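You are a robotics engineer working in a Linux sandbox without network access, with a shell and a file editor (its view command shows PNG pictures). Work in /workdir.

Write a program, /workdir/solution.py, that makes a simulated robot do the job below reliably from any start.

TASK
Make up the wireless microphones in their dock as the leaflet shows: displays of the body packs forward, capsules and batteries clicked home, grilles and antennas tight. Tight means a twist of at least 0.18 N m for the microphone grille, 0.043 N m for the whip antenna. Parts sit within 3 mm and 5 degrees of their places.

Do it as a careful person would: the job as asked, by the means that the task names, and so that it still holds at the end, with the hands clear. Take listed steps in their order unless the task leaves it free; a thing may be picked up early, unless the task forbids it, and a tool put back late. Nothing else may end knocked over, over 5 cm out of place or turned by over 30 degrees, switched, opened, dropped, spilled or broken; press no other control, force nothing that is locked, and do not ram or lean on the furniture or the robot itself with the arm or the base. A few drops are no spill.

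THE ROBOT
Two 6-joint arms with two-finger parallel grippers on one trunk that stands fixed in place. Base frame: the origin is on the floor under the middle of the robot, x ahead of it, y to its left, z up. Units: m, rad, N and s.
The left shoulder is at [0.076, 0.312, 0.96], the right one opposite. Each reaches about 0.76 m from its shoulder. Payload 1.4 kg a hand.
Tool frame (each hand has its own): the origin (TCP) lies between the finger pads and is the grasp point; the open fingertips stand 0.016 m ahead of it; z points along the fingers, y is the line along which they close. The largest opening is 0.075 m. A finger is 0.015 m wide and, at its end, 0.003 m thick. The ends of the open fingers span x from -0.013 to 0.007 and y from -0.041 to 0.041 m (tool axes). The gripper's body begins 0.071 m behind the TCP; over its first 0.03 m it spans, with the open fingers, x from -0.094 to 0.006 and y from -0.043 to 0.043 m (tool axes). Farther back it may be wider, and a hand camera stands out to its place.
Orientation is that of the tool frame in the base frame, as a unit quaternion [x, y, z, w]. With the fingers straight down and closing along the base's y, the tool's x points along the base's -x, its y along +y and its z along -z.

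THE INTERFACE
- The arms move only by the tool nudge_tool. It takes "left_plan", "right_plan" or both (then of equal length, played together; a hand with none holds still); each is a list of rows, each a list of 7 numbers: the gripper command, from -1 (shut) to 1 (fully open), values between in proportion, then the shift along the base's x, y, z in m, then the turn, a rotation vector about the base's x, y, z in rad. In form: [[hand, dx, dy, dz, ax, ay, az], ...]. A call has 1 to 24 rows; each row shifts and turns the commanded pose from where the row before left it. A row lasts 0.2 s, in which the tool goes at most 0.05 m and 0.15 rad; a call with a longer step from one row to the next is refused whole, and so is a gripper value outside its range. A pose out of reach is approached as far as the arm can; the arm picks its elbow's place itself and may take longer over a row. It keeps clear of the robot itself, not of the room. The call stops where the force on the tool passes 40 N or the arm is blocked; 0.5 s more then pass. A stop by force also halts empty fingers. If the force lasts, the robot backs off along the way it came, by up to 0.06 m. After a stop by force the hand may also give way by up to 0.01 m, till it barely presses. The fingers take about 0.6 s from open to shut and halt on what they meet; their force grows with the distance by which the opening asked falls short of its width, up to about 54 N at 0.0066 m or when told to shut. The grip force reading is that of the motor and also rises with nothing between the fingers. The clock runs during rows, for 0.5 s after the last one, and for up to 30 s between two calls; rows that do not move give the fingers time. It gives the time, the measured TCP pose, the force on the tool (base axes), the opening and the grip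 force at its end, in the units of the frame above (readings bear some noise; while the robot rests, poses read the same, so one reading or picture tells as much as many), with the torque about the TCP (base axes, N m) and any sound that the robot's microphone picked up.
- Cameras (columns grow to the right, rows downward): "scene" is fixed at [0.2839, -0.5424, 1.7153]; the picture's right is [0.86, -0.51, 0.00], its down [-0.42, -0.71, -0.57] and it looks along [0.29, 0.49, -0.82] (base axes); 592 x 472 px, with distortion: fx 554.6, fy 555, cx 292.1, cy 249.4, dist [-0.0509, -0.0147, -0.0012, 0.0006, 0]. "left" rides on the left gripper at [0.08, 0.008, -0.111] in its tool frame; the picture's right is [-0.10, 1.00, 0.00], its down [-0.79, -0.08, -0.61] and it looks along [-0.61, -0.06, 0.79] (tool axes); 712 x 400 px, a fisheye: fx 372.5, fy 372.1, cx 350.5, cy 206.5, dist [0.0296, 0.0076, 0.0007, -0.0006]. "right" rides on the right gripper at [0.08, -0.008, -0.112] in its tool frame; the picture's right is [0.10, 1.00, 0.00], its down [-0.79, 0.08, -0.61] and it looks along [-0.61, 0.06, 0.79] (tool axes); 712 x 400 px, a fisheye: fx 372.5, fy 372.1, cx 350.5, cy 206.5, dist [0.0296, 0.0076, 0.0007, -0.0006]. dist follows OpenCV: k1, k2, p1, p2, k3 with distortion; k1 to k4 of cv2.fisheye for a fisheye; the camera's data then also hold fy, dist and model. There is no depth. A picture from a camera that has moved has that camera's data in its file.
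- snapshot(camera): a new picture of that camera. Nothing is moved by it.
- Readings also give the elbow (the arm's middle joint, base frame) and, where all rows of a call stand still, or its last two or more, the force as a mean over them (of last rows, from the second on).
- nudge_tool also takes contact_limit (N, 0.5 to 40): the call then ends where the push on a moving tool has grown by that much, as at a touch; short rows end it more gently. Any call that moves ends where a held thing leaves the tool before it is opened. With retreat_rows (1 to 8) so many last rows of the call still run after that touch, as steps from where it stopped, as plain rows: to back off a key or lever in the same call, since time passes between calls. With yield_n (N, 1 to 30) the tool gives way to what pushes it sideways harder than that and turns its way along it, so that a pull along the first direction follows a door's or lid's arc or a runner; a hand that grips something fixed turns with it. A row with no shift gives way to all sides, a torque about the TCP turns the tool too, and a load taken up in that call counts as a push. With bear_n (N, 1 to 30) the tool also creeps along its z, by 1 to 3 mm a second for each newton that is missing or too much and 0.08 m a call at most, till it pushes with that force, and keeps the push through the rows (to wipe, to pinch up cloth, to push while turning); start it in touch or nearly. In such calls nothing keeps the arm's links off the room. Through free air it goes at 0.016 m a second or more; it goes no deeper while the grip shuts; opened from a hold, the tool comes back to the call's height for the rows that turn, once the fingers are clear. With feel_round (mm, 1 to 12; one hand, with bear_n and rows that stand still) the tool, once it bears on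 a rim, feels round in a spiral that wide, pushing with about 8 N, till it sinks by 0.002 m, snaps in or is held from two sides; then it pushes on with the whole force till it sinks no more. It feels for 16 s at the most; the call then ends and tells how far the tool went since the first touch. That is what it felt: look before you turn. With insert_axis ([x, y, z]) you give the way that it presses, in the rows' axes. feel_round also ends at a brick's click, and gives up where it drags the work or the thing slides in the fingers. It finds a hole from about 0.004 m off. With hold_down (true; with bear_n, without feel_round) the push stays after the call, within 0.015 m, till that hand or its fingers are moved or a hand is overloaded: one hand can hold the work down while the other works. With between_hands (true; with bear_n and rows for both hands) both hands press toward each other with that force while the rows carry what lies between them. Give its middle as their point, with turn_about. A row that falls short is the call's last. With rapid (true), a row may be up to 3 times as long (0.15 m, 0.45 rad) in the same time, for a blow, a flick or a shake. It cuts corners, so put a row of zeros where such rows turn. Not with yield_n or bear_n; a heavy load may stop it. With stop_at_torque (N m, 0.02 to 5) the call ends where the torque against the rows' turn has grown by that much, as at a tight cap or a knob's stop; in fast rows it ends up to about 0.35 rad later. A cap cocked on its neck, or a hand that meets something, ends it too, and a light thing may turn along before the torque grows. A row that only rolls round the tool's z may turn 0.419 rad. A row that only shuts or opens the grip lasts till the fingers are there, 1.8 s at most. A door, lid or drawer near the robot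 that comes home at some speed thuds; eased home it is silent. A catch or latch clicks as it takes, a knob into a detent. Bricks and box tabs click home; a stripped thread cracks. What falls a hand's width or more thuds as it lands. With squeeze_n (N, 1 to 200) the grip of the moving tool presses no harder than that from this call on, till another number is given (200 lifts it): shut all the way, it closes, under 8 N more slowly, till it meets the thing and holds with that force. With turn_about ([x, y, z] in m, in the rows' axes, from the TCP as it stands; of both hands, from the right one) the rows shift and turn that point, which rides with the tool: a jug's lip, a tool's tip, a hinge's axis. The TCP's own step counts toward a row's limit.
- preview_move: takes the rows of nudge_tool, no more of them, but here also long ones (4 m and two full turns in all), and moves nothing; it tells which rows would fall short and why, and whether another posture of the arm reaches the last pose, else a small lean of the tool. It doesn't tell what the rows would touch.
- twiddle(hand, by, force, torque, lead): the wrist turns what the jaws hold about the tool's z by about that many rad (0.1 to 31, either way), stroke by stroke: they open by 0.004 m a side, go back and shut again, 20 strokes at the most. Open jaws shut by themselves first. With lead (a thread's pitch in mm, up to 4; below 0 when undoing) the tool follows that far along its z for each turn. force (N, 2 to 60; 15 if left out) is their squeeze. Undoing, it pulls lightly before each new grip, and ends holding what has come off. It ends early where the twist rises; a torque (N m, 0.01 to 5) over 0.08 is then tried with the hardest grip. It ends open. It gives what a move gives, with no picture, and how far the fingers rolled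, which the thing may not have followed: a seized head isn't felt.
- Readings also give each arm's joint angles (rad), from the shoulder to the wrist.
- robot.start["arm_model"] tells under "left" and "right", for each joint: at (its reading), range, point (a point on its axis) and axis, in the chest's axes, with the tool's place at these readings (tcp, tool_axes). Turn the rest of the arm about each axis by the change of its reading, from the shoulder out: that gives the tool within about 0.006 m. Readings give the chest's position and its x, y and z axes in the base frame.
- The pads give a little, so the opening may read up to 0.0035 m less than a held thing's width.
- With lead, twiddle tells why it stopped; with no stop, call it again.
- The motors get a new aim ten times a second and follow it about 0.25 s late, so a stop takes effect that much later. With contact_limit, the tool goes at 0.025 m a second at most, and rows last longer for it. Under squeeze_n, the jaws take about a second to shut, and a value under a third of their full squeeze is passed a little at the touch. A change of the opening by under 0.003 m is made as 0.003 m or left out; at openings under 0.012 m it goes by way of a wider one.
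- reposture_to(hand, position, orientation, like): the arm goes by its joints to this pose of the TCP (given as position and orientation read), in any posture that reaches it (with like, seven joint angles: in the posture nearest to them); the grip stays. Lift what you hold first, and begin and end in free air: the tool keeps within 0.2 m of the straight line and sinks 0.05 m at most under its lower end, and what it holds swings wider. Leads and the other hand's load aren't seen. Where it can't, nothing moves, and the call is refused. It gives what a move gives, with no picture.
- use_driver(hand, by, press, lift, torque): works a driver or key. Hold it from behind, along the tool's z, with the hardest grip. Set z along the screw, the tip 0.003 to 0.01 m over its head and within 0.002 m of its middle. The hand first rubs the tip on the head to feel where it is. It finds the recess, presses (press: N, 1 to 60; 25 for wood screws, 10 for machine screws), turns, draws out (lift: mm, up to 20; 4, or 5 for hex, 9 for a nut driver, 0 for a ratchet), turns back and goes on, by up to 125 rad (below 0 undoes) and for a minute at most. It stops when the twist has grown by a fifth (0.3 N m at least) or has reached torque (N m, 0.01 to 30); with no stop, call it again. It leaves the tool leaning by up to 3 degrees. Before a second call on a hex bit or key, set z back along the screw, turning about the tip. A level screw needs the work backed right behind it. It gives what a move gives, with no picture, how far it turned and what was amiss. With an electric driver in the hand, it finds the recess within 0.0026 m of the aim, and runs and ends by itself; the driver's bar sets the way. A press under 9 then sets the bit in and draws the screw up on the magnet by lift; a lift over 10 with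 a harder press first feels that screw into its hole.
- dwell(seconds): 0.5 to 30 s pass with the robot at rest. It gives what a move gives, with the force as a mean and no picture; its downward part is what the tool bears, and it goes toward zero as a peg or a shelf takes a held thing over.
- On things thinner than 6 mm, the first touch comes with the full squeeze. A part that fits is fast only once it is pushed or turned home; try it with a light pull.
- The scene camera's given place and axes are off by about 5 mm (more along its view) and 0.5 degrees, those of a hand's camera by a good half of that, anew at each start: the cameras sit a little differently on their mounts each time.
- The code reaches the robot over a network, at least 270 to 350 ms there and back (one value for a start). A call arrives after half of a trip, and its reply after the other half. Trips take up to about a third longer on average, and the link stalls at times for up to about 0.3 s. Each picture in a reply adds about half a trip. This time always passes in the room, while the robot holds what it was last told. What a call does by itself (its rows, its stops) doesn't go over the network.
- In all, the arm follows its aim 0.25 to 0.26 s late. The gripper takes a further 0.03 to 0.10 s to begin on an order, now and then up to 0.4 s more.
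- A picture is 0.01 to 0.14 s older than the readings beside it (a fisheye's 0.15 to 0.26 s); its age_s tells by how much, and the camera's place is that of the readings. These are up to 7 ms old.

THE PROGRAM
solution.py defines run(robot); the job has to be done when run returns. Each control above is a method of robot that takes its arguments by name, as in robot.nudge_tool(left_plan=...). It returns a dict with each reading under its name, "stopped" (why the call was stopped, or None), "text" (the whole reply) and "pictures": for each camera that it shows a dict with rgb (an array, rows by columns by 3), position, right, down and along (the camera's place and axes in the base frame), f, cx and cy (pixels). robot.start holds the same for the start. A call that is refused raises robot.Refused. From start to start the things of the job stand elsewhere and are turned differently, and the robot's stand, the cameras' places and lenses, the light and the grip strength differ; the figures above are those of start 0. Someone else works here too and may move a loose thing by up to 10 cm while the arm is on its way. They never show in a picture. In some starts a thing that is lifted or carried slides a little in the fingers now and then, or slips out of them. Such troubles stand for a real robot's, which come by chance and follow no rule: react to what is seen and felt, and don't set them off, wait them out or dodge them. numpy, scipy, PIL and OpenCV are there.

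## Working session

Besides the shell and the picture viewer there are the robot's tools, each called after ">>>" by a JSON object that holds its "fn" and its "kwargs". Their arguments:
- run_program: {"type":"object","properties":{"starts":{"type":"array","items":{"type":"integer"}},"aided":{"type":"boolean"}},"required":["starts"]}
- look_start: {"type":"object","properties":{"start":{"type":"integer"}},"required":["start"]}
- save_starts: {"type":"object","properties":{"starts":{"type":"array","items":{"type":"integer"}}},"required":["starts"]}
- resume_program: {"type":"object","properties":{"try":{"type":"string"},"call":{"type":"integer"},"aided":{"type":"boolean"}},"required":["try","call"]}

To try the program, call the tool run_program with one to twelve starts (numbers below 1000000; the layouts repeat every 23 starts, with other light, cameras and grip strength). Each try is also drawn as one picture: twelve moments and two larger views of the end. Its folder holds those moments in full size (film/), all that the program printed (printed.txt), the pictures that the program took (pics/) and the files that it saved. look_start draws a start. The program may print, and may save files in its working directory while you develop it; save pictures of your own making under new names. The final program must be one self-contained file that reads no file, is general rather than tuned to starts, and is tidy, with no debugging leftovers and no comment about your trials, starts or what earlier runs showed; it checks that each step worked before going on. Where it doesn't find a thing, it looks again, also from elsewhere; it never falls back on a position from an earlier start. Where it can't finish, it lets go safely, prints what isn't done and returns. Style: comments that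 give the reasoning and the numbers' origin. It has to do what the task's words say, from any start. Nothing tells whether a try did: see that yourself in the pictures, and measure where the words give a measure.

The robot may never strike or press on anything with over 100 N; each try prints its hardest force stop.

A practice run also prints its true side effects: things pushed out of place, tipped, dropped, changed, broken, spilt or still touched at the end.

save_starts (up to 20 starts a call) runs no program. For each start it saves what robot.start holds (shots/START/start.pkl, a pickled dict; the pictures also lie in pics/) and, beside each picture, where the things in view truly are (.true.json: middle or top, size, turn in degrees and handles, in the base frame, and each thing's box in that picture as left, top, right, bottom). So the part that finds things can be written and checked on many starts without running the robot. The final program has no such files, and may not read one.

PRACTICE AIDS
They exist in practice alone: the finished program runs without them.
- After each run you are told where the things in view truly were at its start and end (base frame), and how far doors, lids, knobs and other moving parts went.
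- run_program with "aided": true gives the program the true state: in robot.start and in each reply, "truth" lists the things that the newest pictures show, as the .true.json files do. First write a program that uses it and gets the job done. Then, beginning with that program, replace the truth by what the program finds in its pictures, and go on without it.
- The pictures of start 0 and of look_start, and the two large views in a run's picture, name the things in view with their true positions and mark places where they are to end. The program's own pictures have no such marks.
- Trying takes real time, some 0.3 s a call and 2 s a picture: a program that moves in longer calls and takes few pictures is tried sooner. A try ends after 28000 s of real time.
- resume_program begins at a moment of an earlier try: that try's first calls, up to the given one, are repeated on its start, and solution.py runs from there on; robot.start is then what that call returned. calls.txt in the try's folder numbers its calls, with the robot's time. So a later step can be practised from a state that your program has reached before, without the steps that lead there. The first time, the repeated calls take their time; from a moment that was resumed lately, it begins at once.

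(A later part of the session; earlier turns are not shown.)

```bash
cd /workdir && cat src/f_plan.py src/g_skills.py
```

```text
# ----------------------------------------------------------------------------
# Choosing grasps. A part goes to its seat in one grasp if some grasp fits both
# where it lies and where it belongs; else it is put down on the way, turned or
# nearer the other arm, and taken anew.
# ----------------------------------------------------------------------------
TILTS = np.r_[-120:0:15, 0:40:10, 40:80:5, 80:140:10] * DEG
APPROACH_GAP, RELEASE_GAP = 16 * MM, 8 * MM  # opening beyond the part's width
BACK_OFF = 60 * MM
NO = np.inf


class Grasps:
    """Tool poses in a part's frame. Each family is (azimuths, width, heights, contacts).

    The jaws close square to the part's length; the tool tilts from that length by any of TILTS.
    A height is (mm up the part, cost); a contact is (x, z, cost), the spot on the pads that takes it.
    """

    def __init__(self, *families):
        rows = [(shift(0, 0, height * MM) @ leaning(azimuth * DEG, tilt) @ shift(-x * MM, 0, -z * MM),
                 width * MM, dear + shallow)
                for azimuths, width, heights, contacts in families
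                for azimuth in azimuths for height, dear in heights for x, z, shallow in contacts for tilt in TILTS]
        self.T, self.width, self.cost = (np.array(column) for column in zip(*rows))


DEEP, SHALLOW, TIP = (0, 2, 0.0), (1.5, 8, 0.3), (2, 11.5, 0.7)
PACK_GRASPS = Grasps(((90, 270), 64, ((62, 0.3), (72, 0.5)), (DEEP, SHALLOW)),
                     ((0, 180), 32, ((58, 0.0), (70, 0.1)), (DEEP,)))
RING_GRASPS = Grasps(((0,), 35, ((6.5, 0), (8, 0.3), (9.5, 0.8)), (TIP,)))
GRASPS = {
    HANDLE: Grasps(((0,), 33, ((75, 0.1), (95, 0.0), (115, 0.3)), ((0, 3, 0.0), SHALLOW))),
    RED_RING: RING_GRASPS, BLUE_RING: RING_GRASPS,
    CAPSULE: Grasps(((0,), 20, ((15, 0), (18, 0.3)), (DEEP, (1.5, 9, 0.2), TIP))),
    GRILLE: Grasps(((0,), 47, ((31, 0),), (DEEP, SHALLOW))),
    BLACK_PACK: PACK_GRASPS, BEIGE_PACK: PACK_GRASPS,
    ANTENNA: Grasps(((0,), 12.8, ((22, 0), (26, 0.2)), (DEEP, SHALLOW, TIP))),
    BATTERY: Grasps(((90, 270), 36, ((42, 0.2), (52, 0)), (SHALLOW, TIP, (2.5, 13, 1.0))),
                    ((0, 180), 14, ((52, 0),), (SHALLOW,))),
}
ROUND = (HANDLE, RED_RING, BLUE_RING, CAPSULE, GRILLE, ANTENNA)


def lying(height_mm, rise=0.0):
    """A part on its side with its top along x, its middle over the origin left to `resting`."""
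    return shift(0, 0, height_mm * MM) @ rot_y(np.pi / 2 - rise)


# How each part may safely be put down on the way. The handle's taper lifts its top a little.
UPRIGHT = np.eye(4)
RESTS = {HANDLE: [lying(15, 2 / 135)], CAPSULE: [lying(10), UPRIGHT], ANTENNA: [lying(6.4)],
         BATTERY: [lying(7) @ rot_z(np.pi / 2), lying(7) @ rot_z(-np.pi / 2)]}


def resting(shape, rest, xy, heading):
    """The pose of a part that rests in this way with its middle over a point of the table."""
    middle = place(rest, shape.centre)
    return shift(xy[0], xy[1], TABLE_Z) @ rot_z(heading) @ shift(-middle[0], -middle[1], 0) @ rest


def alike(shape, T):
    """The poses that can't be told from T, as far as jaws that close level can use them."""
    if shape is BATTERY:
        return T @ rot_z(np.array([0, np.pi]))
    if shape not in ROUND:
        return T[None]
    if abs(T[2, 2]) > 0.9:
        return T @ rot_z(np.arange(0, 360, 10) * DEG)
    return T @ rot_z(np.arctan2(T[2, 1], T[2, 0]) + np.array([0, np.pi]))


def strain(q):
    """The cost of a posture: joints near their ends, an elbow nearly straight, a wrist bent far sideways."""
    room = joint_room(q)
    cost = 2.5 * np.exp(-np.maximum(room, 0) / 0.12) + 0.8 * np.exp(-np.maximum(q[..., 2] - ELBOW_BEND, 0) / 0.3)
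    return np.where((room > 0.05) & (q[..., 2] > ELBOW_BEND + 0.12), cost + 0.35 * q[..., 4] ** 2, NO)


class Station:
    """A pose of a part with the cost of each arm, equivalent pose and grasp there.

    Reach is cheap to reckon and done at once; room is looked at only when a plan wants the station.
    """

    def __init__(self, world, thing, T, lift, gap, toll=0.0):
        self.world, self.thing, self.T, self.gap, self.checked = world, thing, T, gap, False
        self.grasps, self.poses = GRASPS[thing.shape], alike(thing.shape, T)
        tools = self.poses[:, None] @ self.grasps.T
        stops = np.array([tools, tools @ shift(0, 0, -BACK_OFF), shift(0, 0, lift) @ tools])
        # The jaws have to close level and come from above or from the side.
        usable = (np.abs(tools[..., 2, 1]) < 0.3) & (tools[..., 2, 2] < 0.2)
        self.q = np.zeros((2, 3) + usable.shape + (6,))
        self.cost = np.full((2,) + usable.shape, NO)
        for a, arm in enumerate(world.arms):
            q = arm.joints(stops[:, usable])
            self.q[a][:, usable] = q
            self.cost[a][usable] = strain(q).max(0) + toll

    def check(self):
        for a, arm in enumerate(self.world.arms):
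            for stop, where in enumerate((self.T, self.T, None)):
                v, g = np.nonzero(np.isfinite(self.cost[a]))
                for part in (slice(k, k + 200) for k in range(0, len(v), 200)):
                    room = self.world.room(arm, self.q[a, stop, v[part], g[part]], self.grasps.width[g[part]] + self.gap,
                                           instead={self.thing: where}, low=True)
                    self.cost[a, v[part], g[part]] += np.where(
                        room > 0.5 * MM, (3, 2, 1)[stop] * np.exp(-np.abs(room) / (3.5 * MM)), NO)
        self.checked = True

    def best(self):
        return self.cost.min(1)

    def pose_for(self, a, g):
        return self.poses[self.cost[a, :, g].argmin()]


def plan_legs(start, goal, stops):
    """The cheapest chain of (arm index, grasp index, from, to) between two stations, or None."""
    start.check()
    goal.check()
    grasp_cost = start.grasps.cost
    while True:
        via = np.array([stop.best() for stop in stops]).reshape((len(stops),) + start.best().shape)
        # holding[n][arm, grasp]: the cost of having the part in that grasp after putting it down n times
        holding, came = [start.best() + grasp_cost], []
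        for _ in range(3 if stops else 0):
            arriving = (holding[-1] + via).reshape(len(stops), -1)
            leaving = arriving.min(1)[:, None, None] + via + grasp_cost
            came.append((leaving.argmin(0), arriving.argmin(1)))
            holding.append(leaving.min(0))
        totals = np.array(holding) + goal.best()
        if not np.isfinite(totals.min()):
            return None
        n, a, g = np.unravel_index(totals.argmin(), totals.shape)
        legs, to = [], goal
        for stop_for, grasp_for in reversed(came[:n]):
            s = stop_for[a, g]
            legs.insert(0, (a, g, stops[s], to))
            to, (a, g) = stops[s], np.unravel_index(grasp_for[s], via.shape[1:])
        legs.insert(0, (a, g, start, to))
        unchecked = [leg[3] for leg in legs if not leg[3].checked]
        if not unchecked:
            return legs
        for stop in unchecked:
            stop.check()


# Screwing. Straight down, the hands reach hardly any seat, so a hand takes the part from the side and
# swings round it, stroke by stroke.
SWING_STEP = 5 * DEG
SWING_GAP = 12 * MM
TURNING = {GRILLE: Grasps(((0,), 47, ((31, 0),), (DEEP, SHALLOW))), ANTENNA: Grasps(((0,), 12.8, ((22, 0),), (DEEP, SHALLOW)))}
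HOLDING = Grasps(((0,), 33, ((75, 0), (95, 0), (115, 0)), ((0, 3, 0.0), SHALLOW)))


class Swings:
    """The headings from which an arm can grip an upright part, for each grasp of a set."""

    def __init__(self, world, arm, T, grasps, instead=None):
        self.world, self.arm, self.grasps, self.instead = world, arm, grasps, instead
        self.headings = np.arange(0, 2 * np.pi - 1e-6, SWING_STEP)
        tools = T @ rot_z(self.headings)[:, None] @ grasps.T
        self.q = arm.joints(np.array([tools, tools @ shift(0, 0, -BACK_OFF)]))
        self.cost = np.where((tools[..., 2, 2] < 0.2) & (tools[..., 2, 0] < 0.1), strain(self.q) + grasps.cost, NO)
        self.cost = self.cleared(self.cost, None)

    def cleared(self, cost, partner):
        cost = cost.copy()
        where = np.nonzero(np.isfinite(cost))
        for part in (tuple(w[k:k + 200] for w in where) for k in range(0, len(where[0]), 200)):
            room = self.world.room(self.arm, self.q[part], self.grasps.width[0] + SWING_GAP, instead=self.instead, partner=partner)
            cost[part] += np.where(room > 2.5 * MM, 2 * np.exp(-np.abs(room) / (5 * MM)), NO)
        return cost

    def widest(self, partner=None):
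        """The best (cost, grasp, first heading, last heading, heading to come and go by). Wide swings need few strokes."""
        at, away = self.cleared(self.cost, partner) if partner else self.cost
        best, worst, entry = (NO,), at, away
        for steps in range(1, 21):
            worst, entry = np.maximum(worst, np.roll(at, -steps, 0)), np.minimum(entry, np.roll(away, -steps, 0))
            total = worst + 0.3 * entry + 30 / steps
            k, g = np.unravel_index(total.argmin(), total.shape)
            if steps >= 3 and total[k, g] < best[0]:
                door = np.roll(away[:, g], -k)[:steps + 1].argmin()
                best = (total[k, g], g, *((k + np.array([0, steps, door])) * SWING_STEP))
        return best


def plan_pair(world, handle, grille, T):
    """Who holds the handle, and how, while the other hand turns the grille, with the handle at pose T."""
    best = (NO,)
    moved_along = {t: T @ t.local for t in world.things if t.parent is handle}
    for holder in world.arms:
        holds = Swings(world, holder, T, HOLDING, {handle: T, **moved_along})
        cost = holds.cost.max(0)
        if not np.isfinite(cost).any():
            continue
        swings = Swings(world, world.other(holder), T @ grille.local, TURNING[GRILLE], {handle: T, **moved_along})
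        for k in range(0, len(cost), 2):
            # Of the grasps from one heading, a flat and low one leaves most room above it.
            g = (cost[k] + 20 * place(HOLDING.T, (-0.09, 0, -0.07))[:, 0, 2]).argmin()
            if np.isfinite(cost[k, g]):
                swing = swings.widest((holds.q[0, k, g], HOLDING.width[g]))
                if swing[0] + cost[k, g] < best[0]:
                    best = (swing[0] + cost[k, g], holder, rot_z(k * SWING_STEP) @ HOLDING.T[g], swing)
    return best


# ----------------------------------------------------------------------------
# Handling
# ----------------------------------------------------------------------------
IN_HAND = spread_of((1.2, 0.4, 1.2), (0.6, 1.5, 0.6))  # the jaws fix y; a part can slide and rock between them


HOVER = 6 * MM


class Trouble(Exception):
    """A step didn't go as planned; look again and start it anew."""


class Hands:
    def __init__(self, world):
        self.world = world

    def travel(self, arm, q, opening=None):
        """Go to a posture by a clear way, with the other arm parked."""
        world = self.world
        if opening is not None and abs(opening - arm.width) > 2 * MM:
            arm.open_to(opening)
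        route = world.route(arm, q, arm.width)
        if route is None:
            raise Trouble('no clear way for the %s arm' % arm.side)
        arm.follow(route)

    def park(self, arm):
        if np.abs(arm.goal - arm.home).max() > 0.1:
            self.travel(arm, arm.home)

    def see(self, arm, *things):
        seen = self.world.look(arm)
        for thing in things:
            length, share = seen.get(thing, (0, 0))
            if length < 8 or share < 0.45:
                raise Trouble('the %s is not where it was thought to be' % thing.name)

    def pick(self, arm, thing, taken_as, index, squeeze, lift):
        """Grasp a thing. `taken_as` is the one among its like poses that the grasp refers to."""
        grasps = GRASPS[thing.shape]
        grasp, width = grasps.T[index], grasps.width[index]
        thing.origin = thing.origin @ inverse(thing.T) @ taken_as
        self.park(self.world.other(arm))
        self.travel(arm, arm.joints(thing.T @ grasp @ shift(0, 0, -BACK_OFF)), min(width + APPROACH_GAP, WIDEST))
        self.see(arm, thing)
        near = thing.T @ grasp @ shift(0, 0, -0.022)
        arm.follow(arm.line(near), speed=0.6)
        arm.settle(near, 2 * MM, 2 * MM)
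        self.see(arm, thing)
        arm.follow(arm.line(thing.T @ grasp), speed=0.4)
        arm.settle(thing.T @ grasp, 1 * MM, 1 * MM)
        arm.shut(squeeze)
        print('   shut: width %.1f (want %.1f)' % (arm.width * 1e3, width * 1e3), 'miss', gap(arm.T, thing.T @ grasp) * 1e3)
        if not -5 * MM < arm.width - width < 3 * MM:
            raise Trouble('the jaws did not close on the %s' % thing.name)
        # Closing centres the part and turns it square to the pads; the rest stays as it lay.
        miss = gap(inverse(arm.T) @ thing.T @ grasp, np.eye(4)) * [1, 0, 1, 0, 1, 0]
        thing.rest_on(arm, small_move(miss) @ inverse(grasp), IN_HAND, np.zeros(3))
        arm.load = thing
        arm.lag.carry(0.6)
        arm.follow(arm.line(shift(0, 0, lift) @ arm.T), speed=0.4)
        self.see(arm, thing)
        print('   in hand', gap(thing.local @ grasp, np.eye(4)) * 1e3, 'width %.1f' % (arm.width * 1e3))

    def tool_for(self, arm, T):
        """The tool pose that gives the held thing the pose T."""
        return T @ inverse(arm.load.local)

    def let_go(self, arm, parent, freedom, local=None):
        thing = arm.load
        thing.rest_on(parent, (inverse(parent.T) if parent else np.eye(4)) @ thing.T if local is None else local, freedom)
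        arm.load = None
        arm.lag.carry(0)
        arm.open_to(min(arm.width + RELEASE_GAP + 2 * MM, WIDEST))
        arm.follow(arm.line(arm.T @ shift(0, 0, -BACK_OFF), arm.T), speed=0.5)

    def put_down(self, arm, T):
        thing = arm.load
        self.travel(arm, arm.joints(self.tool_for(arm, shift(0, 0, 0.03) @ T)))
        self.see(arm, thing)
        above = self.tool_for(arm, shift(0, 0, 0.006) @ T)
        arm.follow(arm.line(above), speed=0.4)
        arm.settle(above, 2 * MM, 2 * MM)
        arm.follow(arm.line(self.tool_for(arm, shift(0, 0, -0.003) @ T)), speed=0.2, free=False)
        print('   put down', gap(thing.T, T) * 1e3)
        self.let_go(arm, None, RESTING, shift(*(thing.T - T)[:2, 3], 0) @ T)
        thing.shake(2)
        self.see(arm, thing)

    def spots(self, thing):
        """Free places on the table, spread over where the arms work best."""
        grid = np.stack(np.meshgrid(np.arange(0.3, 0.62, 0.02), np.arange(-0.6, 0.61, 0.02), [TABLE_Z + 0.008]), -1).reshape(-1, 3)
        free = np.min([t.shape.distance(place(inverse(t.T), grid)) for t in self.world.things if t is not thing], 0)
        free = free - thing.shape.radius
        grid, free = grid[free > 0.025], free[free > 0.025]
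        free = np.where(grid[:, 0] > 0.40, free, 0)
        wanted = [(0.36, 0), (0.48, 0)] + [(x, s * y) for s in (1, -1) for x, y in ((0.36, 0.17), (0.34, 0.36), (0.48, 0.2), (0.46, 0.44), (0.58, 0.32))]
        picks = {np.argmin(np.linalg.norm(grid[:, :2] - w, axis=1) - 2 * np.minimum(free, 0.06) + (free == 0)) for w in wanted}
        return grid[sorted(picks), :2]

    def fetch(self, thing, seat, entry, squeeze, lift=0.03):
        """Get a thing into a hand that can seat it. Gives that arm and the seat's pose for its grasp."""
        world, shape = self.world, thing.shape
        for _ in range(5):
            stops = [Station(world, thing, resting(shape, rest, xy, heading), 0.03, APPROACH_GAP, toll=1.2)
                     for xy in self.spots(thing) for rest in RESTS.get(shape, [UPRIGHT])
                     for heading in ([0] if shape in ROUND and rest is UPRIGHT else np.arange(0, 360, 20) * DEG)]
            legs = plan_legs(Station(world, thing, thing.T, lift, APPROACH_GAP),
                             Station(world, thing, seat(), entry + 0.02, RELEASE_GAP), stops)
            if legs is None:
                raise Trouble('no grasp brings the %s to its place' % thing.name)
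            for a, g, start, end in legs:
                print('  leg', world.arms[a].side, 'tilt %.0f' % (TILTS[g % len(TILTS)] / DEG), 'g', g, 'cost %.1f %.1f' % (start.best()[a, g], end.best()[a, g]), 'to', end.T[:3, 3] * 1e3)
            a, g, start, end = legs[0]
            arm = world.arms[a]
            self.pick(arm, thing, start.pose_for(a, g), g, squeeze, lift)
            if len(legs) == 1:
                return arm, inverse(end.T) @ end.pose_for(a, g)
            self.put_down(arm, end.pose_for(a, g))
        raise Trouble('the %s took too many grasps' % thing.name)

    def go_and_view(self, arm, points, cost):
        """Bring an arm's camera to where it sees the points."""
        for q in islice(self.world.viewpoints(arm, np.array(points), cost), 4):
            route = self.world.route(arm, q, arm.width)
            if route:
                arm.follow(route)
                return True
        return False

    def call_witness(self, arm, points):
        """A camera judges distance poorly, so the free hand's looks on from the side."""
        sight = points[0] - arm.camera.T[:3, 3]
        heading = np.arctan2(sight[1], sight[0])
        other = self.world.other(arm)
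        return [other] * self.go_and_view(other, points, lambda azimuth, elevation, distance: (
            10 * distance + 3 * np.cos(azimuth - heading) ** 2 + 2 * np.abs(elevation - 20 * DEG)))

    def landing(self, arm, mouth):
        """Turns of turntable, shoulder and elbow that bring the held thing's foot to a point, and how far off
        it would land, sideways and outward, if the shoulder turned alone."""
        foot = arm.load.T[:3, 3]
        J = arm.jacobian_at(foot)[:, :3]
        turns = np.linalg.solve(J, mouth - foot)
        across = J - np.outer(J[:, 1], J[2] / J[2, 1])
        return turns, (np.linalg.norm(across, axis=0) * np.abs(turns))[[0, 2]]

    def line_up(self, arm, mouth, across):
        """Trim single joints till the shoulder alone would set the held thing's foot on a point."""
        for _ in range(12):
            turns, miss = self.landing(arm, mouth)
            foot = arm.load.T[:3, 3]
            rise = arm.jacobian_at(foot)[2]
            print('      trim', miss * 1e3, turns * 1e3, 'h %.1f' % ((foot[2] - mouth[2]) * 1e3))
            if miss.max() < across:
                return True
            change = np.zeros(6)
            change[[0, 2]] = turns[[0, 2]] * (miss > across)
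            height = foot[2] - mouth[2] + rise @ change
            if not 3 * MM < height < 10 * MM:
                change[1] = (HOVER - height) / rise[1]
            arm.trim(change)
        return False

    def enter(self, arm, seat, entry, across):
        """Set the held thing into the mouth of its seat."""
        thing = arm.load
        self.travel(arm, arm.joints(self.tool_for(arm, seat() @ shift(0, 0, entry + 0.02))))
        self.see(arm, thing)
        eyes = self.call_witness(arm, place(seat(), [(0, 0, entry), (0, 0, entry + 0.008)])) + [arm]
        if len(eyes) > 1:
            self.world.look(eyes[0])
        over = lambda: self.tool_for(arm, seat() @ shift(0, 0, entry + HOVER))
        mouth = lambda: place(seat(), (0, 0, entry - MM))
        arm.follow(arm.line(over()), speed=0.3)
        arm.settle(over(), 2 * MM, 2 * MM, thing.local[:3, 3])
        for _ in range(4):
            for eye in eyes:
                self.world.look(eye)
            print('   line up', gap(thing.T, seat() @ shift(0, 0, entry)) * 1e3, tr(self.world, thing))
            was = self.landing(arm, mouth())[1].max()
            if self.line_up(arm, mouth(), across) and was < 3 * across:
                break
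        for _ in range(3):
            turns = self.landing(arm, place(seat(), (0, 0, entry - 0.005)))[0]
            arm.trim(np.eye(6)[1] * turns[1])
            print('   down', gap(thing.T, seat() @ shift(0, 0, entry)) * 1e3, tr(self.world, thing))
            if place(inverse(seat()), thing.T[:3, 3])[2] < entry - 0.003:
                break
        return eyes
```

```bash
cd /workdir && cat dev/dbg.py dev/common.py dev/x4.py dev/x6.py dev/x9.py dev/build.sh dev/offline.py
```

```text
# ---------------- development helpers (not in the final program) ----------------
import pickle, time, os
np.set_printoptions(precision=1, suppress=True, linewidth=200)
TRUE_SHAPES = {'charging dock': DOCK, 'parts holder': HOLDER, 'microphone handle': HANDLE, 'red channel ring': RED_RING,
               'blue channel ring': BLUE_RING, 'microphone capsule': CAPSULE, 'microphone grille': GRILLE, 'whip antenna': ANTENNA,
               'slim battery': BATTERY, 'black body pack': BLACK_PACK, 'beige body pack': BEIGE_PACK, 'leaflet': LEAFLET}
def true_pose(t):
    shape = TRUE_SHAPES[t['name']]; yaw = t['yaw'] * DEG
    if shape is LEAFLET: return shift(*t['centre'][:2], TABLE_Z) @ rot_z(yaw) @ shift(0, -0.0965, 0)
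    if t['tilt'] < 20:
        return shift(*t['centre'][:2], t['foot_top_z'][0]) @ rot_z(yaw) @ shift(-shape.centre[0], -shape.centre[1], 0)
    return resting(shape, RESTS[shape][0], t['centre'], yaw + {HANDLE: 90, CAPSULE: 0, BATTERY: -90, ANTENNA: 0}[shape] * DEG)
def things_from_truth(world, truth):
    for t in truth:
        if t['name'] in TRUE_SHAPES and not any(x.shape is TRUE_SHAPES[t['name']] and np.linalg.norm(x.middle[:2] - t['centre'][:2]) < .02 + .1*(x.shape is LEAFLET) for x in world.things):
            world.things.append(Thing(world, TRUE_SHAPES[t['name']], true_pose(t), RESTING * [2, 2, 1, 1, 1, 2]))
def overlay(view, bodies, count, scale=2):
    im = cv2.resize(view.rgb, None, fx=scale, fy=scale, interpolation=cv2.INTER_CUBIC)
    e = Edges(view, bodies, range(count), 2.5)
    if len(e.owner):
        for u in (view.project(e.points(bodies)) + 0.5) * scale - 0.5:
            cv2.circle(im, (int(round(u[0] * 8)), int(round(u[1] * 8))), 5, (255, 255, 0), -1, cv2.LINE_8, 3)
    return im[::-1, ::-1] if view.fisheye else im
class Spy:
    """Wraps the robot: logs calls."""
    def __init__(s, robot): s.r = robot; s.start = robot.start; s.Refused = robot.Refused; s.n = 0; s.truth = robot.start.get('truth'); s.log = []; s.t = 0
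    def __getattr__(s, name):
        def call(**kw):
            r = getattr(s.r, name)(**kw); s.n += 1
            s.truth = r.get('truth'); s.last = r
            if name == 'snapshot': s.picture = r['pictures'][kw['camera']]
            s.log.append((name, kw, {k: v for k, v in r.items() if k != 'pictures'}))
            s.t = r.get('time', s.t)
            extra = [l for l in r['text'].split('\n') if not l.startswith(('time', 'left', 'right', 'chest', 'taken'))]
            if name != 'snapshot' and (r['stopped'] or any(w in r['text'] for w in ('sound', 'short', 'heard', 'click'))): print('   [%d] %s' % (s.n, ' | '.join(extra)[:400]))
            return r
        return call
LOOKS = [0]
_look = World.look
def look_logged(self, arm, view=None):
    t0 = time.process_time(); seen = _look(self, arm, view); LOOKS[0] += 1; k = LOOKS[0]; view = self.view
    bodies = [(t.shape, t.T) for t in self.things] + arm.bodies()[::-1] + self.other(arm).bodies()
    os.makedirs('ov', exist_ok=True)
    cv2.imwrite('ov/%03d.jpg' % k, overlay(view, bodies, len(self.things) + 2)[..., ::-1])
    pickle.dump(dict(picture=self.robot.picture, T=view.T, bodies=[(s.name, T) for s, T in bodies], truth=self.robot.truth, width=arm.width, side=arm.side), open('ov/%03d.pkl' % k, 'wb'))
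    bad = ['%s %.0f/%.2f' % (f.shape.name, n, a) for f, (n, a) in seen.items() if n > 8 and a < 0.6]
    print('   look %d [%d] %s %.1fs' % (k, self.robot.n, arm.side, time.process_time() - t0), 'poor:' + ', '.join(bad) if bad else '')
    return seen
World.look = look_logged
def vs_truth(world, thing):
    c = [t for t in world.robot.truth or [] if TRUE_SHAPES.get(t['name']) is thing.shape]
    if not c: return 'no truth'
    t = min(c, key=lambda t: np.linalg.norm(t['centre'] - thing.middle))
    return 'true %s c=%s z=%s yaw %s tilt %s; est-true %s' % (thing.name, t['centre'], t['foot_top_z'], t['yaw'], t['tilt'], (thing.middle - t['centre']) * 1e3)
def _ids(robot):
    ids = {k: v for k, v in globals().items() if isinstance(v, (Shape, Grasps)) or (isinstance(v, type) and v.__module__ == Shape.__module__)}
    ids.update({'f0': FINGERS[0], 'f1': FINGERS[1], 'robot': robot}); return ids
def checkpoint(robot, obj):
    back = {id(v): k for k, v in _ids(robot).items()}
    class P(pickle.Pickler):
        def persistent_id(s, o): return back.get(id(o))
    with open('ck%d.pkl' % robot.n, 'wb') as f: P(f).dump(obj)
    print('CHECKPOINT', robot.n)
def restore(robot, run, n):
    import glob; ids = _ids(robot)
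    class U(pickle.Unpickler):
        def persistent_load(s, k): return ids[k]
    robot.n = n
    return U(open(glob.glob('/workdir/runs/%s*/ck%d.pkl' % (run, n))[0], 'rb')).load()
def tr(world, *things):
    out = []
    for thing in things:
        c = [t for t in world.robot.truth or [] if TRUE_SHAPES.get(t['name']) is thing.shape]
        t = min(c, key=lambda t: np.linalg.norm(t['centre'] - thing.middle)) if c else None
        out.append('%s(%.0f %.0f %.0f y%.0f t%.0f)' % (thing.name[:6], *np.array(t['centre']) * 1e3, t['yaw'], t['tilt']) if t else '-')
    return ' '.join(out)
import builtins
_OUT = []
def print(*a, **k):
    if not _OUT: _OUT.append(open('dbg.txt', 'w', buffering=1) if '/runs/' in os.getcwd() or not os.path.exists('NOTES.md') else None)
    builtins.print(*a, file=_OUT[0])
MISS = []
_learn = Lag.learn
def learn_logged(self, q, lean, lag, travelled):
    MISS.append(np.r_[travelled, jacobian(self.side, q)[:3] @ (self.at(q, lean) - lag) * 1e3]); _learn(self, q, lean, lag, travelled)
Lag.learn = learn_logged
def lag_report(w):
    M = np.array(MISS)
    for lo, hi in ((0, .03), (.03, .3), (.3, 9)):
        m = M[(M[:, 0] >= lo) & (M[:, 0] < hi)]
        if len(m): print('moves %.2f-%.2f: n=%d rms' % (lo, hi, len(m)), np.sqrt((m[:, 1:] ** 2).mean(0)), 'max', np.abs(m[:, 1:]).max(0))
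    for a in w.arms: print(a.side, a.lag.estimate.x[:24].reshape(4, 6) * 1e3)
def probe(arm, seat, heights, *watch, **kw):
    thing = arm.load
    for h in heights:
        said = arm.follow(arm.line(H.tool_for(arm, seat() @ shift(0, 0, h * MM))), speed=0.25, free=False, rest=2, **kw)
        print('   aim %.0f at' % h, gap(thing.T, seat()) * 1e3, 'F', arm.robot.last[arm.side + '_mean force'], 'w %.1f' % (arm.width * 1e3), tr(H.world, thing, *watch), said)
    return said
def survey(w, robot):
    for arm, s in zip(w.arms, (1, -1)):
        for hd, r, z, t, roll in ((-0.5, 0.36, 0.97, 15, 0), (-0.55, 0.45, 0.96, 35, -0.5), (0.1, 0.42, 0.95, 25, -0.7), (-0.6, 0.54, 0.93, 50, 0.1)):
            T = shift(BASE[arm.side][0] + r * np.cos(hd), BASE[arm.side][1] + s * r * np.sin(hd), z) @ leaning(s * (hd + roll), t * DEG)
            H.travel(arm, arm.joints(T)); v = w.snap(arm); things_from_truth(w, robot.truth); w.look(arm, v)
        H.park(arm)
def probe(arm, seat, heights, *watch, **kw):
    thing = arm.load
    for h in heights:
        said = arm.follow(arm.line(H.tool_for(arm, seat() @ shift(0, 0, h * MM))), speed=0.25, free=False, rest=2, **kw)
        print('   aim %.0f at' % h, gap(thing.T, seat()) * 1e3, 'F', arm.force, 'w %.1f' % (arm.width * 1e3), tr(H.world, thing, *watch))
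    return said
def survey(w, robot):
    for arm, s in zip(w.arms, (1, -1)):
        for hd, r, z, t, roll in ((-0.5, 0.36, 0.97, 15, 0), (-0.55, 0.45, 0.96, 35, -0.5), (0.1, 0.42, 0.95, 25, -0.7), (-0.6, 0.54, 0.93, 50, 0.1)):
            T = shift(BASE[arm.side][0] + r * np.cos(hd), BASE[arm.side][1] + s * r * np.sin(hd), z) @ leaning(s * (hd + roll), t * DEG)
            H.travel(arm, arm.joints(T)); v = w.snap(arm); things_from_truth(w, robot.truth); w.look(arm, v)
        H.park(arm)
def run(robot):
    global H
    robot = Spy(robot); w = World(robot); H = Hands(w); things_from_truth(w, robot.truth)
    try:
        survey(w, robot)
        dock = w.all(DOCK)[0]; handle = w.all(HANDLE)[0]
        base = lambda: dock.T @ shift(SOCKETS[0][0] * MM, SOCKETS[0][1] * MM, 0.010)
        arm, spin = H.fetch(handle, base, 0.036, 40)
        seat = lambda: base() @ spin
        H.enter(arm, seat, 0.036, 1 * MM)
        probe(arm, seat, (20, 0, -4))
        H.let_go(arm, dock, spread_of((0.5, 0.5, .2), (.2, .2, 0.1)), inverse(dock.T) @ seat()); w.look(arm); print(vs_truth(w, handle))
        for shape, z, entry, sq, hs in ((RED_RING, 135, 20, 15, (16, 8, 0)), (CAPSULE, 155.5, 8, 30, (4, 1)), (GRILLE, 147, 36, 30, (25, 15, 10, 5, 0, -5))):
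            thing = min(w.all(shape), key=lambda t: -t.middle[1])
            base = lambda: handle.T @ shift(0, 0, z * MM)
            arm, spin = H.fetch(thing, base, entry * MM, sq)
            seat = lambda: base() @ spin
            eyes = H.enter(arm, seat, entry * MM, 0.5 * MM); print(vs_truth(w, thing))
            checkpoint(robot, (w, arm, thing, handle, spin))
            probe(arm, seat, hs, handle)
            if shape is CAPSULE:
                for f in (6, 10, 13, 15, 17, 18):
                    if 'snap' in probe(arm, seat, (0,), push=(-f * UP, seat()[:3, 3])): break
                arm.follow([arm.joints(H.tool_for(arm, seat()))], free=False)
            if shape is GRILLE: break
            H.let_go(arm, handle, spread_of(.3, (.3, .3, 0.1)), inverse(handle.T) @ seat()); w.look(arm); print(vs_truth(w, thing))
        w.look(arm)
        checkpoint(robot, (w, arm, thing, handle, spin))
    finally:
        pickle.dump(robot.log, open('log.pkl', 'wb'))
def run(robot):
    global H
    robot = Spy(robot); w = World(robot); H = Hands(w); things_from_truth(w, robot.truth)
    survey(w, robot)
    dock = w.all(DOCK)[0]; pack = w.all(BLACK_PACK)[0]
    base = lambda: dock.T @ shift(POCKETS[0][0] * MM, POCKETS[0][1] * MM, 0.010)
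    arm, spin = H.fetch(pack, base, 0.036, 40)
    seat = lambda: base() @ spin
    H.enter(arm, seat, 0.036, 0.5 * MM); checkpoint(robot, (w, arm, pack, dock, spin))
    probe(arm, seat, (20, 10, 4, 0, -4, -8), dock)
    lag_report(w)
    if gap(pack.T, seat())[2] > 0.025: return
    H.let_go(arm, dock, spread_of((1, 1, 3), (.5, .5, 1))); w.look(arm); print(vs_truth(w, pack), pack.local[:3, 3] * 1e3)
    w.look(w.other(arm)); print(pack.local[:3, 3] * 1e3)
    checkpoint(robot, (w, arm, pack))
    thing = w.all(ANTENNA)[0]
    base = lambda: pack.T @ shift(0.022, 0, 0.081)
    arm, spin = H.fetch(thing, base, 0.008, 15)
    seat = lambda: base() @ spin
    H.enter(arm, seat, 0.008, 0.5 * MM); checkpoint(robot, (w, arm, thing, pack, spin))
    probe(arm, seat, (0, -3), pack)
    w.look(arm); w.look(w.other(arm))
    checkpoint(robot, (w, arm, thing, pack, spin))
def run(robot):
    global H
    robot = Spy(robot); w, arm, thing, pack, spin = restore(robot, '028', 86); H = Hands(w)
    say = lambda tag, said='': print(tag, 'miss', gap(arm.T, arm.tool(arm.goal))[[0, 1, 2, 5]] * 1e3, 'T %.2f' % arm.torque[2], 'w %.1f' % (arm.width * 1e3), 'gf', robot.last[arm.side + '_grasp_force'], tr(w, thing, pack), said)
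    H.park(w.other(arm))
    G = inverse(thing.local); T0 = shift(thing.T[:3, 3]) @ rot_z(np.arctan2(thing.T[1, 0], thing.T[0, 0]))
    def arc(a, b, **k):
        n = int(abs(b - a) / 6) + 1
        return arm.follow(arm.joints(np.array([T0 @ rot_z(x * DEG) @ G for x in np.linspace(a, b, n + 1)[1:]])), **k)
    say('first', arc(0, -35, free=False))
    H.let_go(arm, pack, spread_of((.3, .3, 1), (.5, .5, .1)), shift(0.022, 0, 0.0843)); w.look(arm); print(thing.local[:3, 3] * 1e3, pack.local[:3, 3] * 1e3)
    cost, g, a0, a1, door = Swings(w, arm, thing.T, TURNING[ANTENNA]).widest(); a0, a1, now = a0 / DEG, a1 / DEG, door / DEG; G = TURNING[ANTENNA].T[g]
    print('swing', cost, TILTS[g % len(TILTS)] / DEG, a0, a1, now); T0 = thing.T
    H.travel(arm, arm.joints(T0 @ rot_z(door) @ G @ shift(0, 0, -BACK_OFF)), 0.026); w.look(arm); T0 = thing.T
    arm.follow(arm.line(T0 @ rot_z(door) @ G), speed=0.4)
    for k, sq in enumerate([5] * 15 + [8, 8, 12, 12, 16, 16, 22, 22, 30, 30, 40, 40]):
        arc(now, a1); arm.shut(sq); said = arc(a1, a0, free=False, speed=0.8); now = a0; say('%d sq %d' % (k, sq), said); arm.open_to(0.026)
        if k % 3 == 2:
            thing.shake(1); w.look(arm); print('      local', thing.local[:3, 3] * 1e3); T0 = thing.T
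        if k == 22: checkpoint(robot, (w, arm, thing, pack))
#!/bin/sh
cd /workdir; cat src/[a-y]_*.py dev/dbg.py "$@" > solution.py; python3 -m py_compile solution.py
# offline world from a saved start
import sys,pickle,json,glob
sys.path[:0]=['dev']
def load(*extra):
    G={}
    src=''.join(open(f).read() for f in sorted(glob.glob('/workdir/src/[a-y]_*.py'))+['/workdir/dev/dbg.py',*extra])
    open('/tmp/all.py','w').write(src); exec(compile(src,'/tmp/all.py','exec'),G); G['World'].look=G['_look']; return G
class Fake:
    class Refused(Exception): pass
    def __init__(s,n):
        s.start=pickle.load(open(f'/workdir/shots/{n}/start.pkl','rb'))
        s.truth=[t for c in ('scene','left','right') for t in json.load(open(f'/workdir/shots/{n}/pics/000_{c}.true.json'))['things']]
```

View /workdir/start0/pics/000_scene.png

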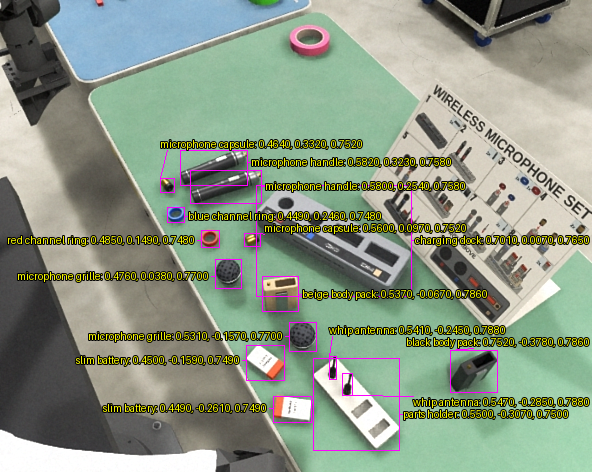

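```bash
cd /workdir && ls runs | tail -5; ls runs/032* | head -30; sed -n 175,182p src/b_shapes.py; sed -n 1,12p src/c_vision.py; cat dev/ovs.py dev/t9.py; head -c 1500 shots/17/pics/000_scene.true.json
```

```text
028_start17
029_start17
030_start17
031_start17
032_start17
calls.txt
ck218.pkl
dbg.txt
film
film.png
ov
pics
printed.txt
solution.py
    return Shape('finger', [Solid(tip + kink, HAND_COLOUR), Solid(kink + root, HAND_COLOUR, trust=0),
                            brick((-94, 5 if sign > 0 else -45), (-sign * 5, sign * 25), (-72, -60), HAND_COLOUR, trust=0)])


FINGERS = [finger(-1), finger(1)]
PALM = Shape('palm', [brick((-94, 6), (-45, 45), (-101, -72), HAND_COLOUR, trust=0)])
FINGER_SKINS = [skin(f.solids, lambda p: 4 * MM + 0.14 * np.linalg.norm(p)) for f in FINGERS]
PALM_SKIN = skin(PALM.solids, lambda p: 18 * MM)


# ----------------------------------------------------------------------------
# Cameras
# ----------------------------------------------------------------------------
def camera_pose(picture):
    u, _, vt = np.linalg.svd(np.column_stack([picture['right'], picture['down'], picture['along']]))
    return pose(u @ vt, picture['position'])


class View:
    """A picture with its lens and the pose from which it was taken."""
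import sys,glob,cv2,numpy as np
# ovs.py RUN cols scale crop|- idx...
d=sorted(glob.glob(f'runs/{sys.argv[1]}*'))[-1]; cols=int(sys.argv[2]); sc=float(sys.argv[3]); ims=[]
for k in sys.argv[5:]:
    im=cv2.imread(f'{d}/ov/{int(k):03d}.jpg')
    if sys.argv[4]!='-': x0,y0,x1,y1=[2*int(v) for v in sys.argv[4].split(',')]; im=im[y0:y1,x0:x1]
    im=cv2.resize(im,None,fx=sc/2,fy=sc/2,interpolation=cv2.INTER_AREA); cv2.putText(im,k,(3,15),0,.6,(0,255,255),2); ims.append(im)
while len(ims)%cols: ims.append(0*ims[0])
cv2.imwrite('view/a.png',np.vstack([np.hstack(ims[i:i+cols]) for i in range(0,len(ims),cols)]))
from crops import *
import sys
# t9.py size idx:name ... raw enlarged crops (no overlay)
d=sorted(glob.glob(f'runs/{sys.argv[1]}*'))[-1]; size=int(sys.argv[3]); cols=int(sys.argv[2]); ims=[]
for a in sys.argv[4:]:
    i,name=a.split(':'); e=pickle.load(open(f'{d}/ov/{int(i):03d}.pkl','rb')); v=View(e['picture'],e['T']); B=bodies_of(e)
    k=min([k for k,(s,T) in enumerate(B) if s.name.startswith(name)],key=lambda k:np.linalg.norm(place(B[k][1],B[k][0].centre)-v.eye))
    ims.append(crop(e,k,size))
while len(ims)%cols: ims.append(0*ims[0])
cv2.imwrite('view/a.png',np.vstack([np.hstack(ims[i:i+cols]) for i in range(0,len(ims),cols)])[...,::-1])
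{"time_s": 0.0, "things": [{"name": "charging dock", "centre": [0.605, -0.018, 0.765], "size": [0.324, 0.1, 0.046], "yaw": -88.0, "tilt": 0, "foot_top_z": [0.742, 0.788], "box": [319, 174, 385, 288]}, {"name": "microphone handle", "centre": [0.477, 0.207, 0.758], "size": [0.034, 0.034, 0.163], "yaw": -93.0, "tilt": 89, "foot_top_z": [0.74, 0.776], "box": [258, 162, 319, 176]}, {"name": "red channel ring", "centre": [0.472, -0.031, 0.748], "size": [0.035, 0.035, 0.012], "yaw": -81.0, "tilt": 0, "foot_top_z": [0.742, 0.754], "box": [287, 231, 302, 246]}, {"name": "microphone handle", "centre": [0.658, 0.235, 0.758], "size": [0.034, 0.034, 0.163], "yaw": -102.0, "tilt": 89, "foot_top_z": [0.74, 0.776], "box": [323, 152, 383, 167]}, {"name": "blue channel ring", "centre": [0.409, 0.045, 0.748], "size": [0.035, 0.035, 0.012], "yaw": 44.0, "tilt": 0, "foot_top_z": [0.742, 0.754], "box": [259, 211, 274, 224]}, {"name": "black body pack", "centre": [0.696, -0.288, 0.786], "size": [0.064, 0.028, 0.089], "yaw": -70.0, "tilt": 0, "foot_top_z": [0.742, 0.831], "box": [397, 291, 431, 340]}, {"name": "beige body pack", "centre": [0.439, -0.49, 0.786], "size": [0.064, 0.028, 0.089], "yaw": 59.0, "tilt": 0, "foot_top_z": [0.742, 0.831], "box": [285, 398, 313, 450]}, {"name": "microphone capsule", "centre": [0.484, 0.026, 0.752], "size": [0.02, 0.02, 0.026], "yaw": 101.0, "tilt": 90, "foot_top_z": [0.742, 0.762], "box": [292, 213, 303, 226]}, {"name": "microphone grille", "centre": [0.455, -0
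```

```bash
cd /workdir && cat > dev/x10.py <<'EOF'
def run(robot):
    global H
    robot = Spy(robot); w, arm, thing, pack = restore(robot, '032', 218); H = Hands(w)
    arm.follow(arm.line(arm.T @ shift(0, 0, -BACK_OFF), arm.T), speed=0.5); w.look(arm)
    thing = w.all(BATTERY)[0]
    base = lambda: pack.T @ shift(-0.0088, 0, 0.040)
    arm, spin = H.fetch(thing, base, 0.041, 30)
    seat = lambda: base() @ spin
    print('spin', spin[0, 0])
    H.enter(arm, seat, 0.041, 0.5 * MM); checkpoint(robot, (w, arm, thing, pack, spin))
    probe(arm, seat, (30, 20, 10, 3), pack)
    w.look(arm); w.look(w.other(arm))
    checkpoint(robot, (w, arm, thing, pack, spin))
    H.let_go(arm, pack, spread_of((.3, .3, 6), (.5, .5, .5))); w.look(arm); print(thing.local[:3, 3] * 1e3, vs_truth(w, thing))
    w.look(w.other(arm)); print(thing.local[:3, 3] * 1e3)
    checkpoint(robot, (w, arm, thing, pack, spin))
EOF
dev/build.sh dev/common.py dev/x10.py
```

```text
(no output)
```

>>> {"fn": "resume_program", "kwargs": {"try": "032_start17", "call": 218, "aided": true}}

```text
start 17: the program crashed; ended at 577 s after 2 calls; force stops 0; side effects: none; picture: runs/033_start17/film.png
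truly, at the start (base frame, m): charging dock middle [0.605, -0.018, 0.765], turned -88.0 degrees; microphone handle middle [0.477, 0.207, 0.758], turned -93.0 degrees; red channel ring middle [0.472, -0.031, 0.748], turned -81.0 degrees; microphone handle middle [0.658, 0.235, 0.758], turned -102.0 degrees; blue channel ring middle [0.409, 0.045, 0.748], turned 44.0 degrees; black body pack middle [0.696, -0.288, 0.786], turned -70.0 degrees; beige body pack middle [0.439, -0.49, 0.786], turned 59.0 degrees; microphone capsule middle [0.484, 0.026, 0.752], turned 101.0 degrees; microphone grille middle [0.455, -0.103, 0.77], turned -102.0 degrees; microphone capsule middle [0.458, 0.137, 0.752], turned 41.0 degrees; microphone grille middle [0.598, -0.286, 0.77], turned -166.0 degrees; whip antenna middle [0.489, -0.281, 0.788], turned -90.0 degrees; slim battery middle [0.422, -0.199, 0.749], turned -32.0 degrees; whip antenna middle [0.488, -0.321, 0.788], turned -90.0 degrees; slim battery middle [0.69, -0.389, 0.749], turned 143.0 degrees; parts holder middle [0.488, -0.343, 0.75], turned -90.0 degrees
truly, at the end (base frame, m): charging dock middle [0.605, -0.018, 0.765], turned -88.0 degrees; microphone handle middle [0.477, 0.207, 0.758], turned -93.0 degrees; red channel ring middle [0.472, -0.031, 0.748], turned -81.0 degrees; microphone handle middle [0.658, 0.235, 0.758], turned -102.0 degrees; blue channel ring middle [0.409, 0.045, 0.748], turned 44.0 degrees; black body pack middle [0.616, -0.048, 0.796], turned -90.0 degrees; beige body pack middle [0.439, -0.49, 0.786], turned 59.0 degrees; microphone capsule middle [0.484, 0.026, 0.752], turned 101.0 degrees; microphone grille middle [0.455, -0.103, 0.77], turned -102.0 degrees; microphone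 capsule middle [0.458, 0.137, 0.752], turned 41.0 degrees; microphone grille middle [0.598, -0.286, 0.77], turned -166.0 degrees; whip antenna middle [0.614, -0.07, 0.876], turned -61.0 degrees; slim battery middle [0.422, -0.199, 0.749], turned -32.0 degrees; whip antenna middle [0.489, -0.321, 0.788], turned -91.0 degrees; slim battery middle [0.69, -0.389, 0.749], turned 143.0 degrees; parts holder middle [0.488, -0.343, 0.75], turned -91.0 degrees
Traceback (most recent call last):
  File "solution.py", line 1595, in run
    arm, spin = H.fetch(thing, base, 0.041, 30)
                ~~~~~~~^^^^^^^^^^^^^^^^^^^^^^^^
  File "solution.py", line 1403, in fetch
    raise Trouble('no grasp brings the %s to its place' % thing.name)
<run_path>.Trouble: no grasp brings the battery to its place
```

```bash
cd /workdir && sed -i 's/shift(-0.0088, 0, 0.040)/shift(-0.0088, 0, 0.066)/; s/0\.041/0.015/g; s/(30, 20, 10, 3)/(8, 4, 0)/; s/spread_of((.3, .3, 6)/spread_of((.3, .3, 15)/' dev/x10.py && dev/build.sh dev/common.py dev/x10.py
```

```text
(no output)
```

>>> {"fn": "resume_program", "kwargs": {"try": "032_start17", "call": 218, "aided": true}}

```text
start 17: the program crashed; ended at 577 s after 2 calls; force stops 0; side effects: none; picture: runs/034_start17/film.png
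truly, at the start (base frame, m): charging dock middle [0.605, -0.018, 0.765], turned -88.0 degrees; microphone handle middle [0.477, 0.207, 0.758], turned -93.0 degrees; red channel ring middle [0.472, -0.031, 0.748], turned -81.0 degrees; microphone handle middle [0.658, 0.235, 0.758], turned -102.0 degrees; blue channel ring middle [0.409, 0.045, 0.748], turned 44.0 degrees; black body pack middle [0.696, -0.288, 0.786], turned -70.0 degrees; beige body pack middle [0.439, -0.49, 0.786], turned 59.0 degrees; microphone capsule middle [0.484, 0.026, 0.752], turned 101.0 degrees; microphone grille middle [0.455, -0.103, 0.77], turned -102.0 degrees; microphone capsule middle [0.458, 0.137, 0.752], turned 41.0 degrees; microphone grille middle [0.598, -0.286, 0.77], turned -166.0 degrees; whip antenna middle [0.489, -0.281, 0.788], turned -90.0 degrees; slim battery middle [0.422, -0.199, 0.749], turned -32.0 degrees; whip antenna middle [0.488, -0.321, 0.788], turned -90.0 degrees; slim battery middle [0.69, -0.389, 0.749], turned 143.0 degrees; parts holder middle [0.488, -0.343, 0.75], turned -90.0 degrees
truly, at the end (base frame, m): charging dock middle [0.605, -0.018, 0.765], turned -88.0 degrees; microphone handle middle [0.477, 0.207, 0.758], turned -93.0 degrees; red channel ring middle [0.472, -0.031, 0.748], turned -81.0 degrees; microphone handle middle [0.658, 0.235, 0.758], turned -102.0 degrees; blue channel ring middle [0.409, 0.045, 0.748], turned 44.0 degrees; black body pack middle [0.616, -0.048, 0.796], turned -90.0 degrees; beige body pack middle [0.439, -0.49, 0.786], turned 59.0 degrees; microphone capsule middle [0.484, 0.026, 0.752], turned 101.0 degrees; microphone grille middle [0.455, -0.103, 0.77], turned -102.0 degrees; microphone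 capsule middle [0.458, 0.137, 0.752], turned 41.0 degrees; microphone grille middle [0.598, -0.286, 0.77], turned -166.0 degrees; whip antenna middle [0.614, -0.07, 0.876], turned -61.0 degrees; slim battery middle [0.422, -0.199, 0.749], turned -32.0 degrees; whip antenna middle [0.489, -0.321, 0.788], turned -91.0 degrees; slim battery middle [0.69, -0.389, 0.749], turned 143.0 degrees; parts holder middle [0.488, -0.343, 0.75], turned -91.0 degrees
Traceback (most recent call last):
  File "solution.py", line 1595, in run
    arm, spin = H.fetch(thing, base, 0.015, 30)
                ~~~~~~~^^^^^^^^^^^^^^^^^^^^^^^^
  File "solution.py", line 1403, in fetch
    raise Trouble('no grasp brings the %s to its place' % thing.name)
<run_path>.Trouble: no grasp brings the battery to its place
```

```bash
cd /workdir && cat > dev/t11.py <<'EOF'
from offline import *
G=load(); globals().update(G)
import builtins; print=builtins.print
r=Fake(17); w,arm,thing,pack=restore(r,'032',218)
for b in w.all(BATTERY):
    print(b.T[:3]*1e3)
    s=Station(w,b,b.T,0.03,APPROACH_GAP); print('reach',np.isfinite(s.best()).sum(1)); s.check(); print('room',np.isfinite(s.best()).sum(1))
    gs=GRASPS[BATTERY]
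    for a in (0,1): print([(g//len(TILTS),int(TILTS[g%len(TILTS)]/DEG)) for g in np.nonzero(np.isfinite(s.best()[a]))[0]])
for z in (.04,.066):
    e=Station(w,b,pack.T@shift(-.0088,0,z),0.035,RELEASE_GAP); print('reach',np.isfinite(e.best()).sum(1)); e.check(); print('room',np.isfinite(e.best()).sum(1))
    for a in (0,1): print([(int(g//len(TILTS)),int(TILTS[g%len(TILTS)]/DEG)) for g in np.nonzero(np.isfinite(e.best()[a]))[0]])
EOF
python3 dev/t11.py
```

```text
[[ 850.3    0.3 -526.3  438.8]
 [-526.3    0.3 -850.3 -172.9]
 [  -0.1 1000.     0.5  748.9]]
reach [ 0 84]
room [ 0 18]
[]
[(np.int64(1), -90), (np.int64(2), -90), (np.int64(2), -75), (np.int64(2), -59), (np.int64(4), -90), (np.int64(5), -105), (np.int64(5), -90), (np.int64(5), -75), (np.int64(5), -59), (np.int64(7), -90), (np.int64(8), -90), (np.int64(8), -75), (np.int64(8), -59), (np.int64(10), -90), (np.int64(11), -105), (np.int64(11), -90), (np.int64(11), -75), (np.int64(11), -59)]
[[-801.     0.3  598.6  671.4]
 [ 598.6   -0.1  801.  -413.5]
 [   0.3 1000.    -0.1  749. ]]
reach [0 0]
room [0 0]
[]
[]
reach [108 120]
room [0 0]
[]
[]
reach [104 120]
room [0 0]
[]
[]
```

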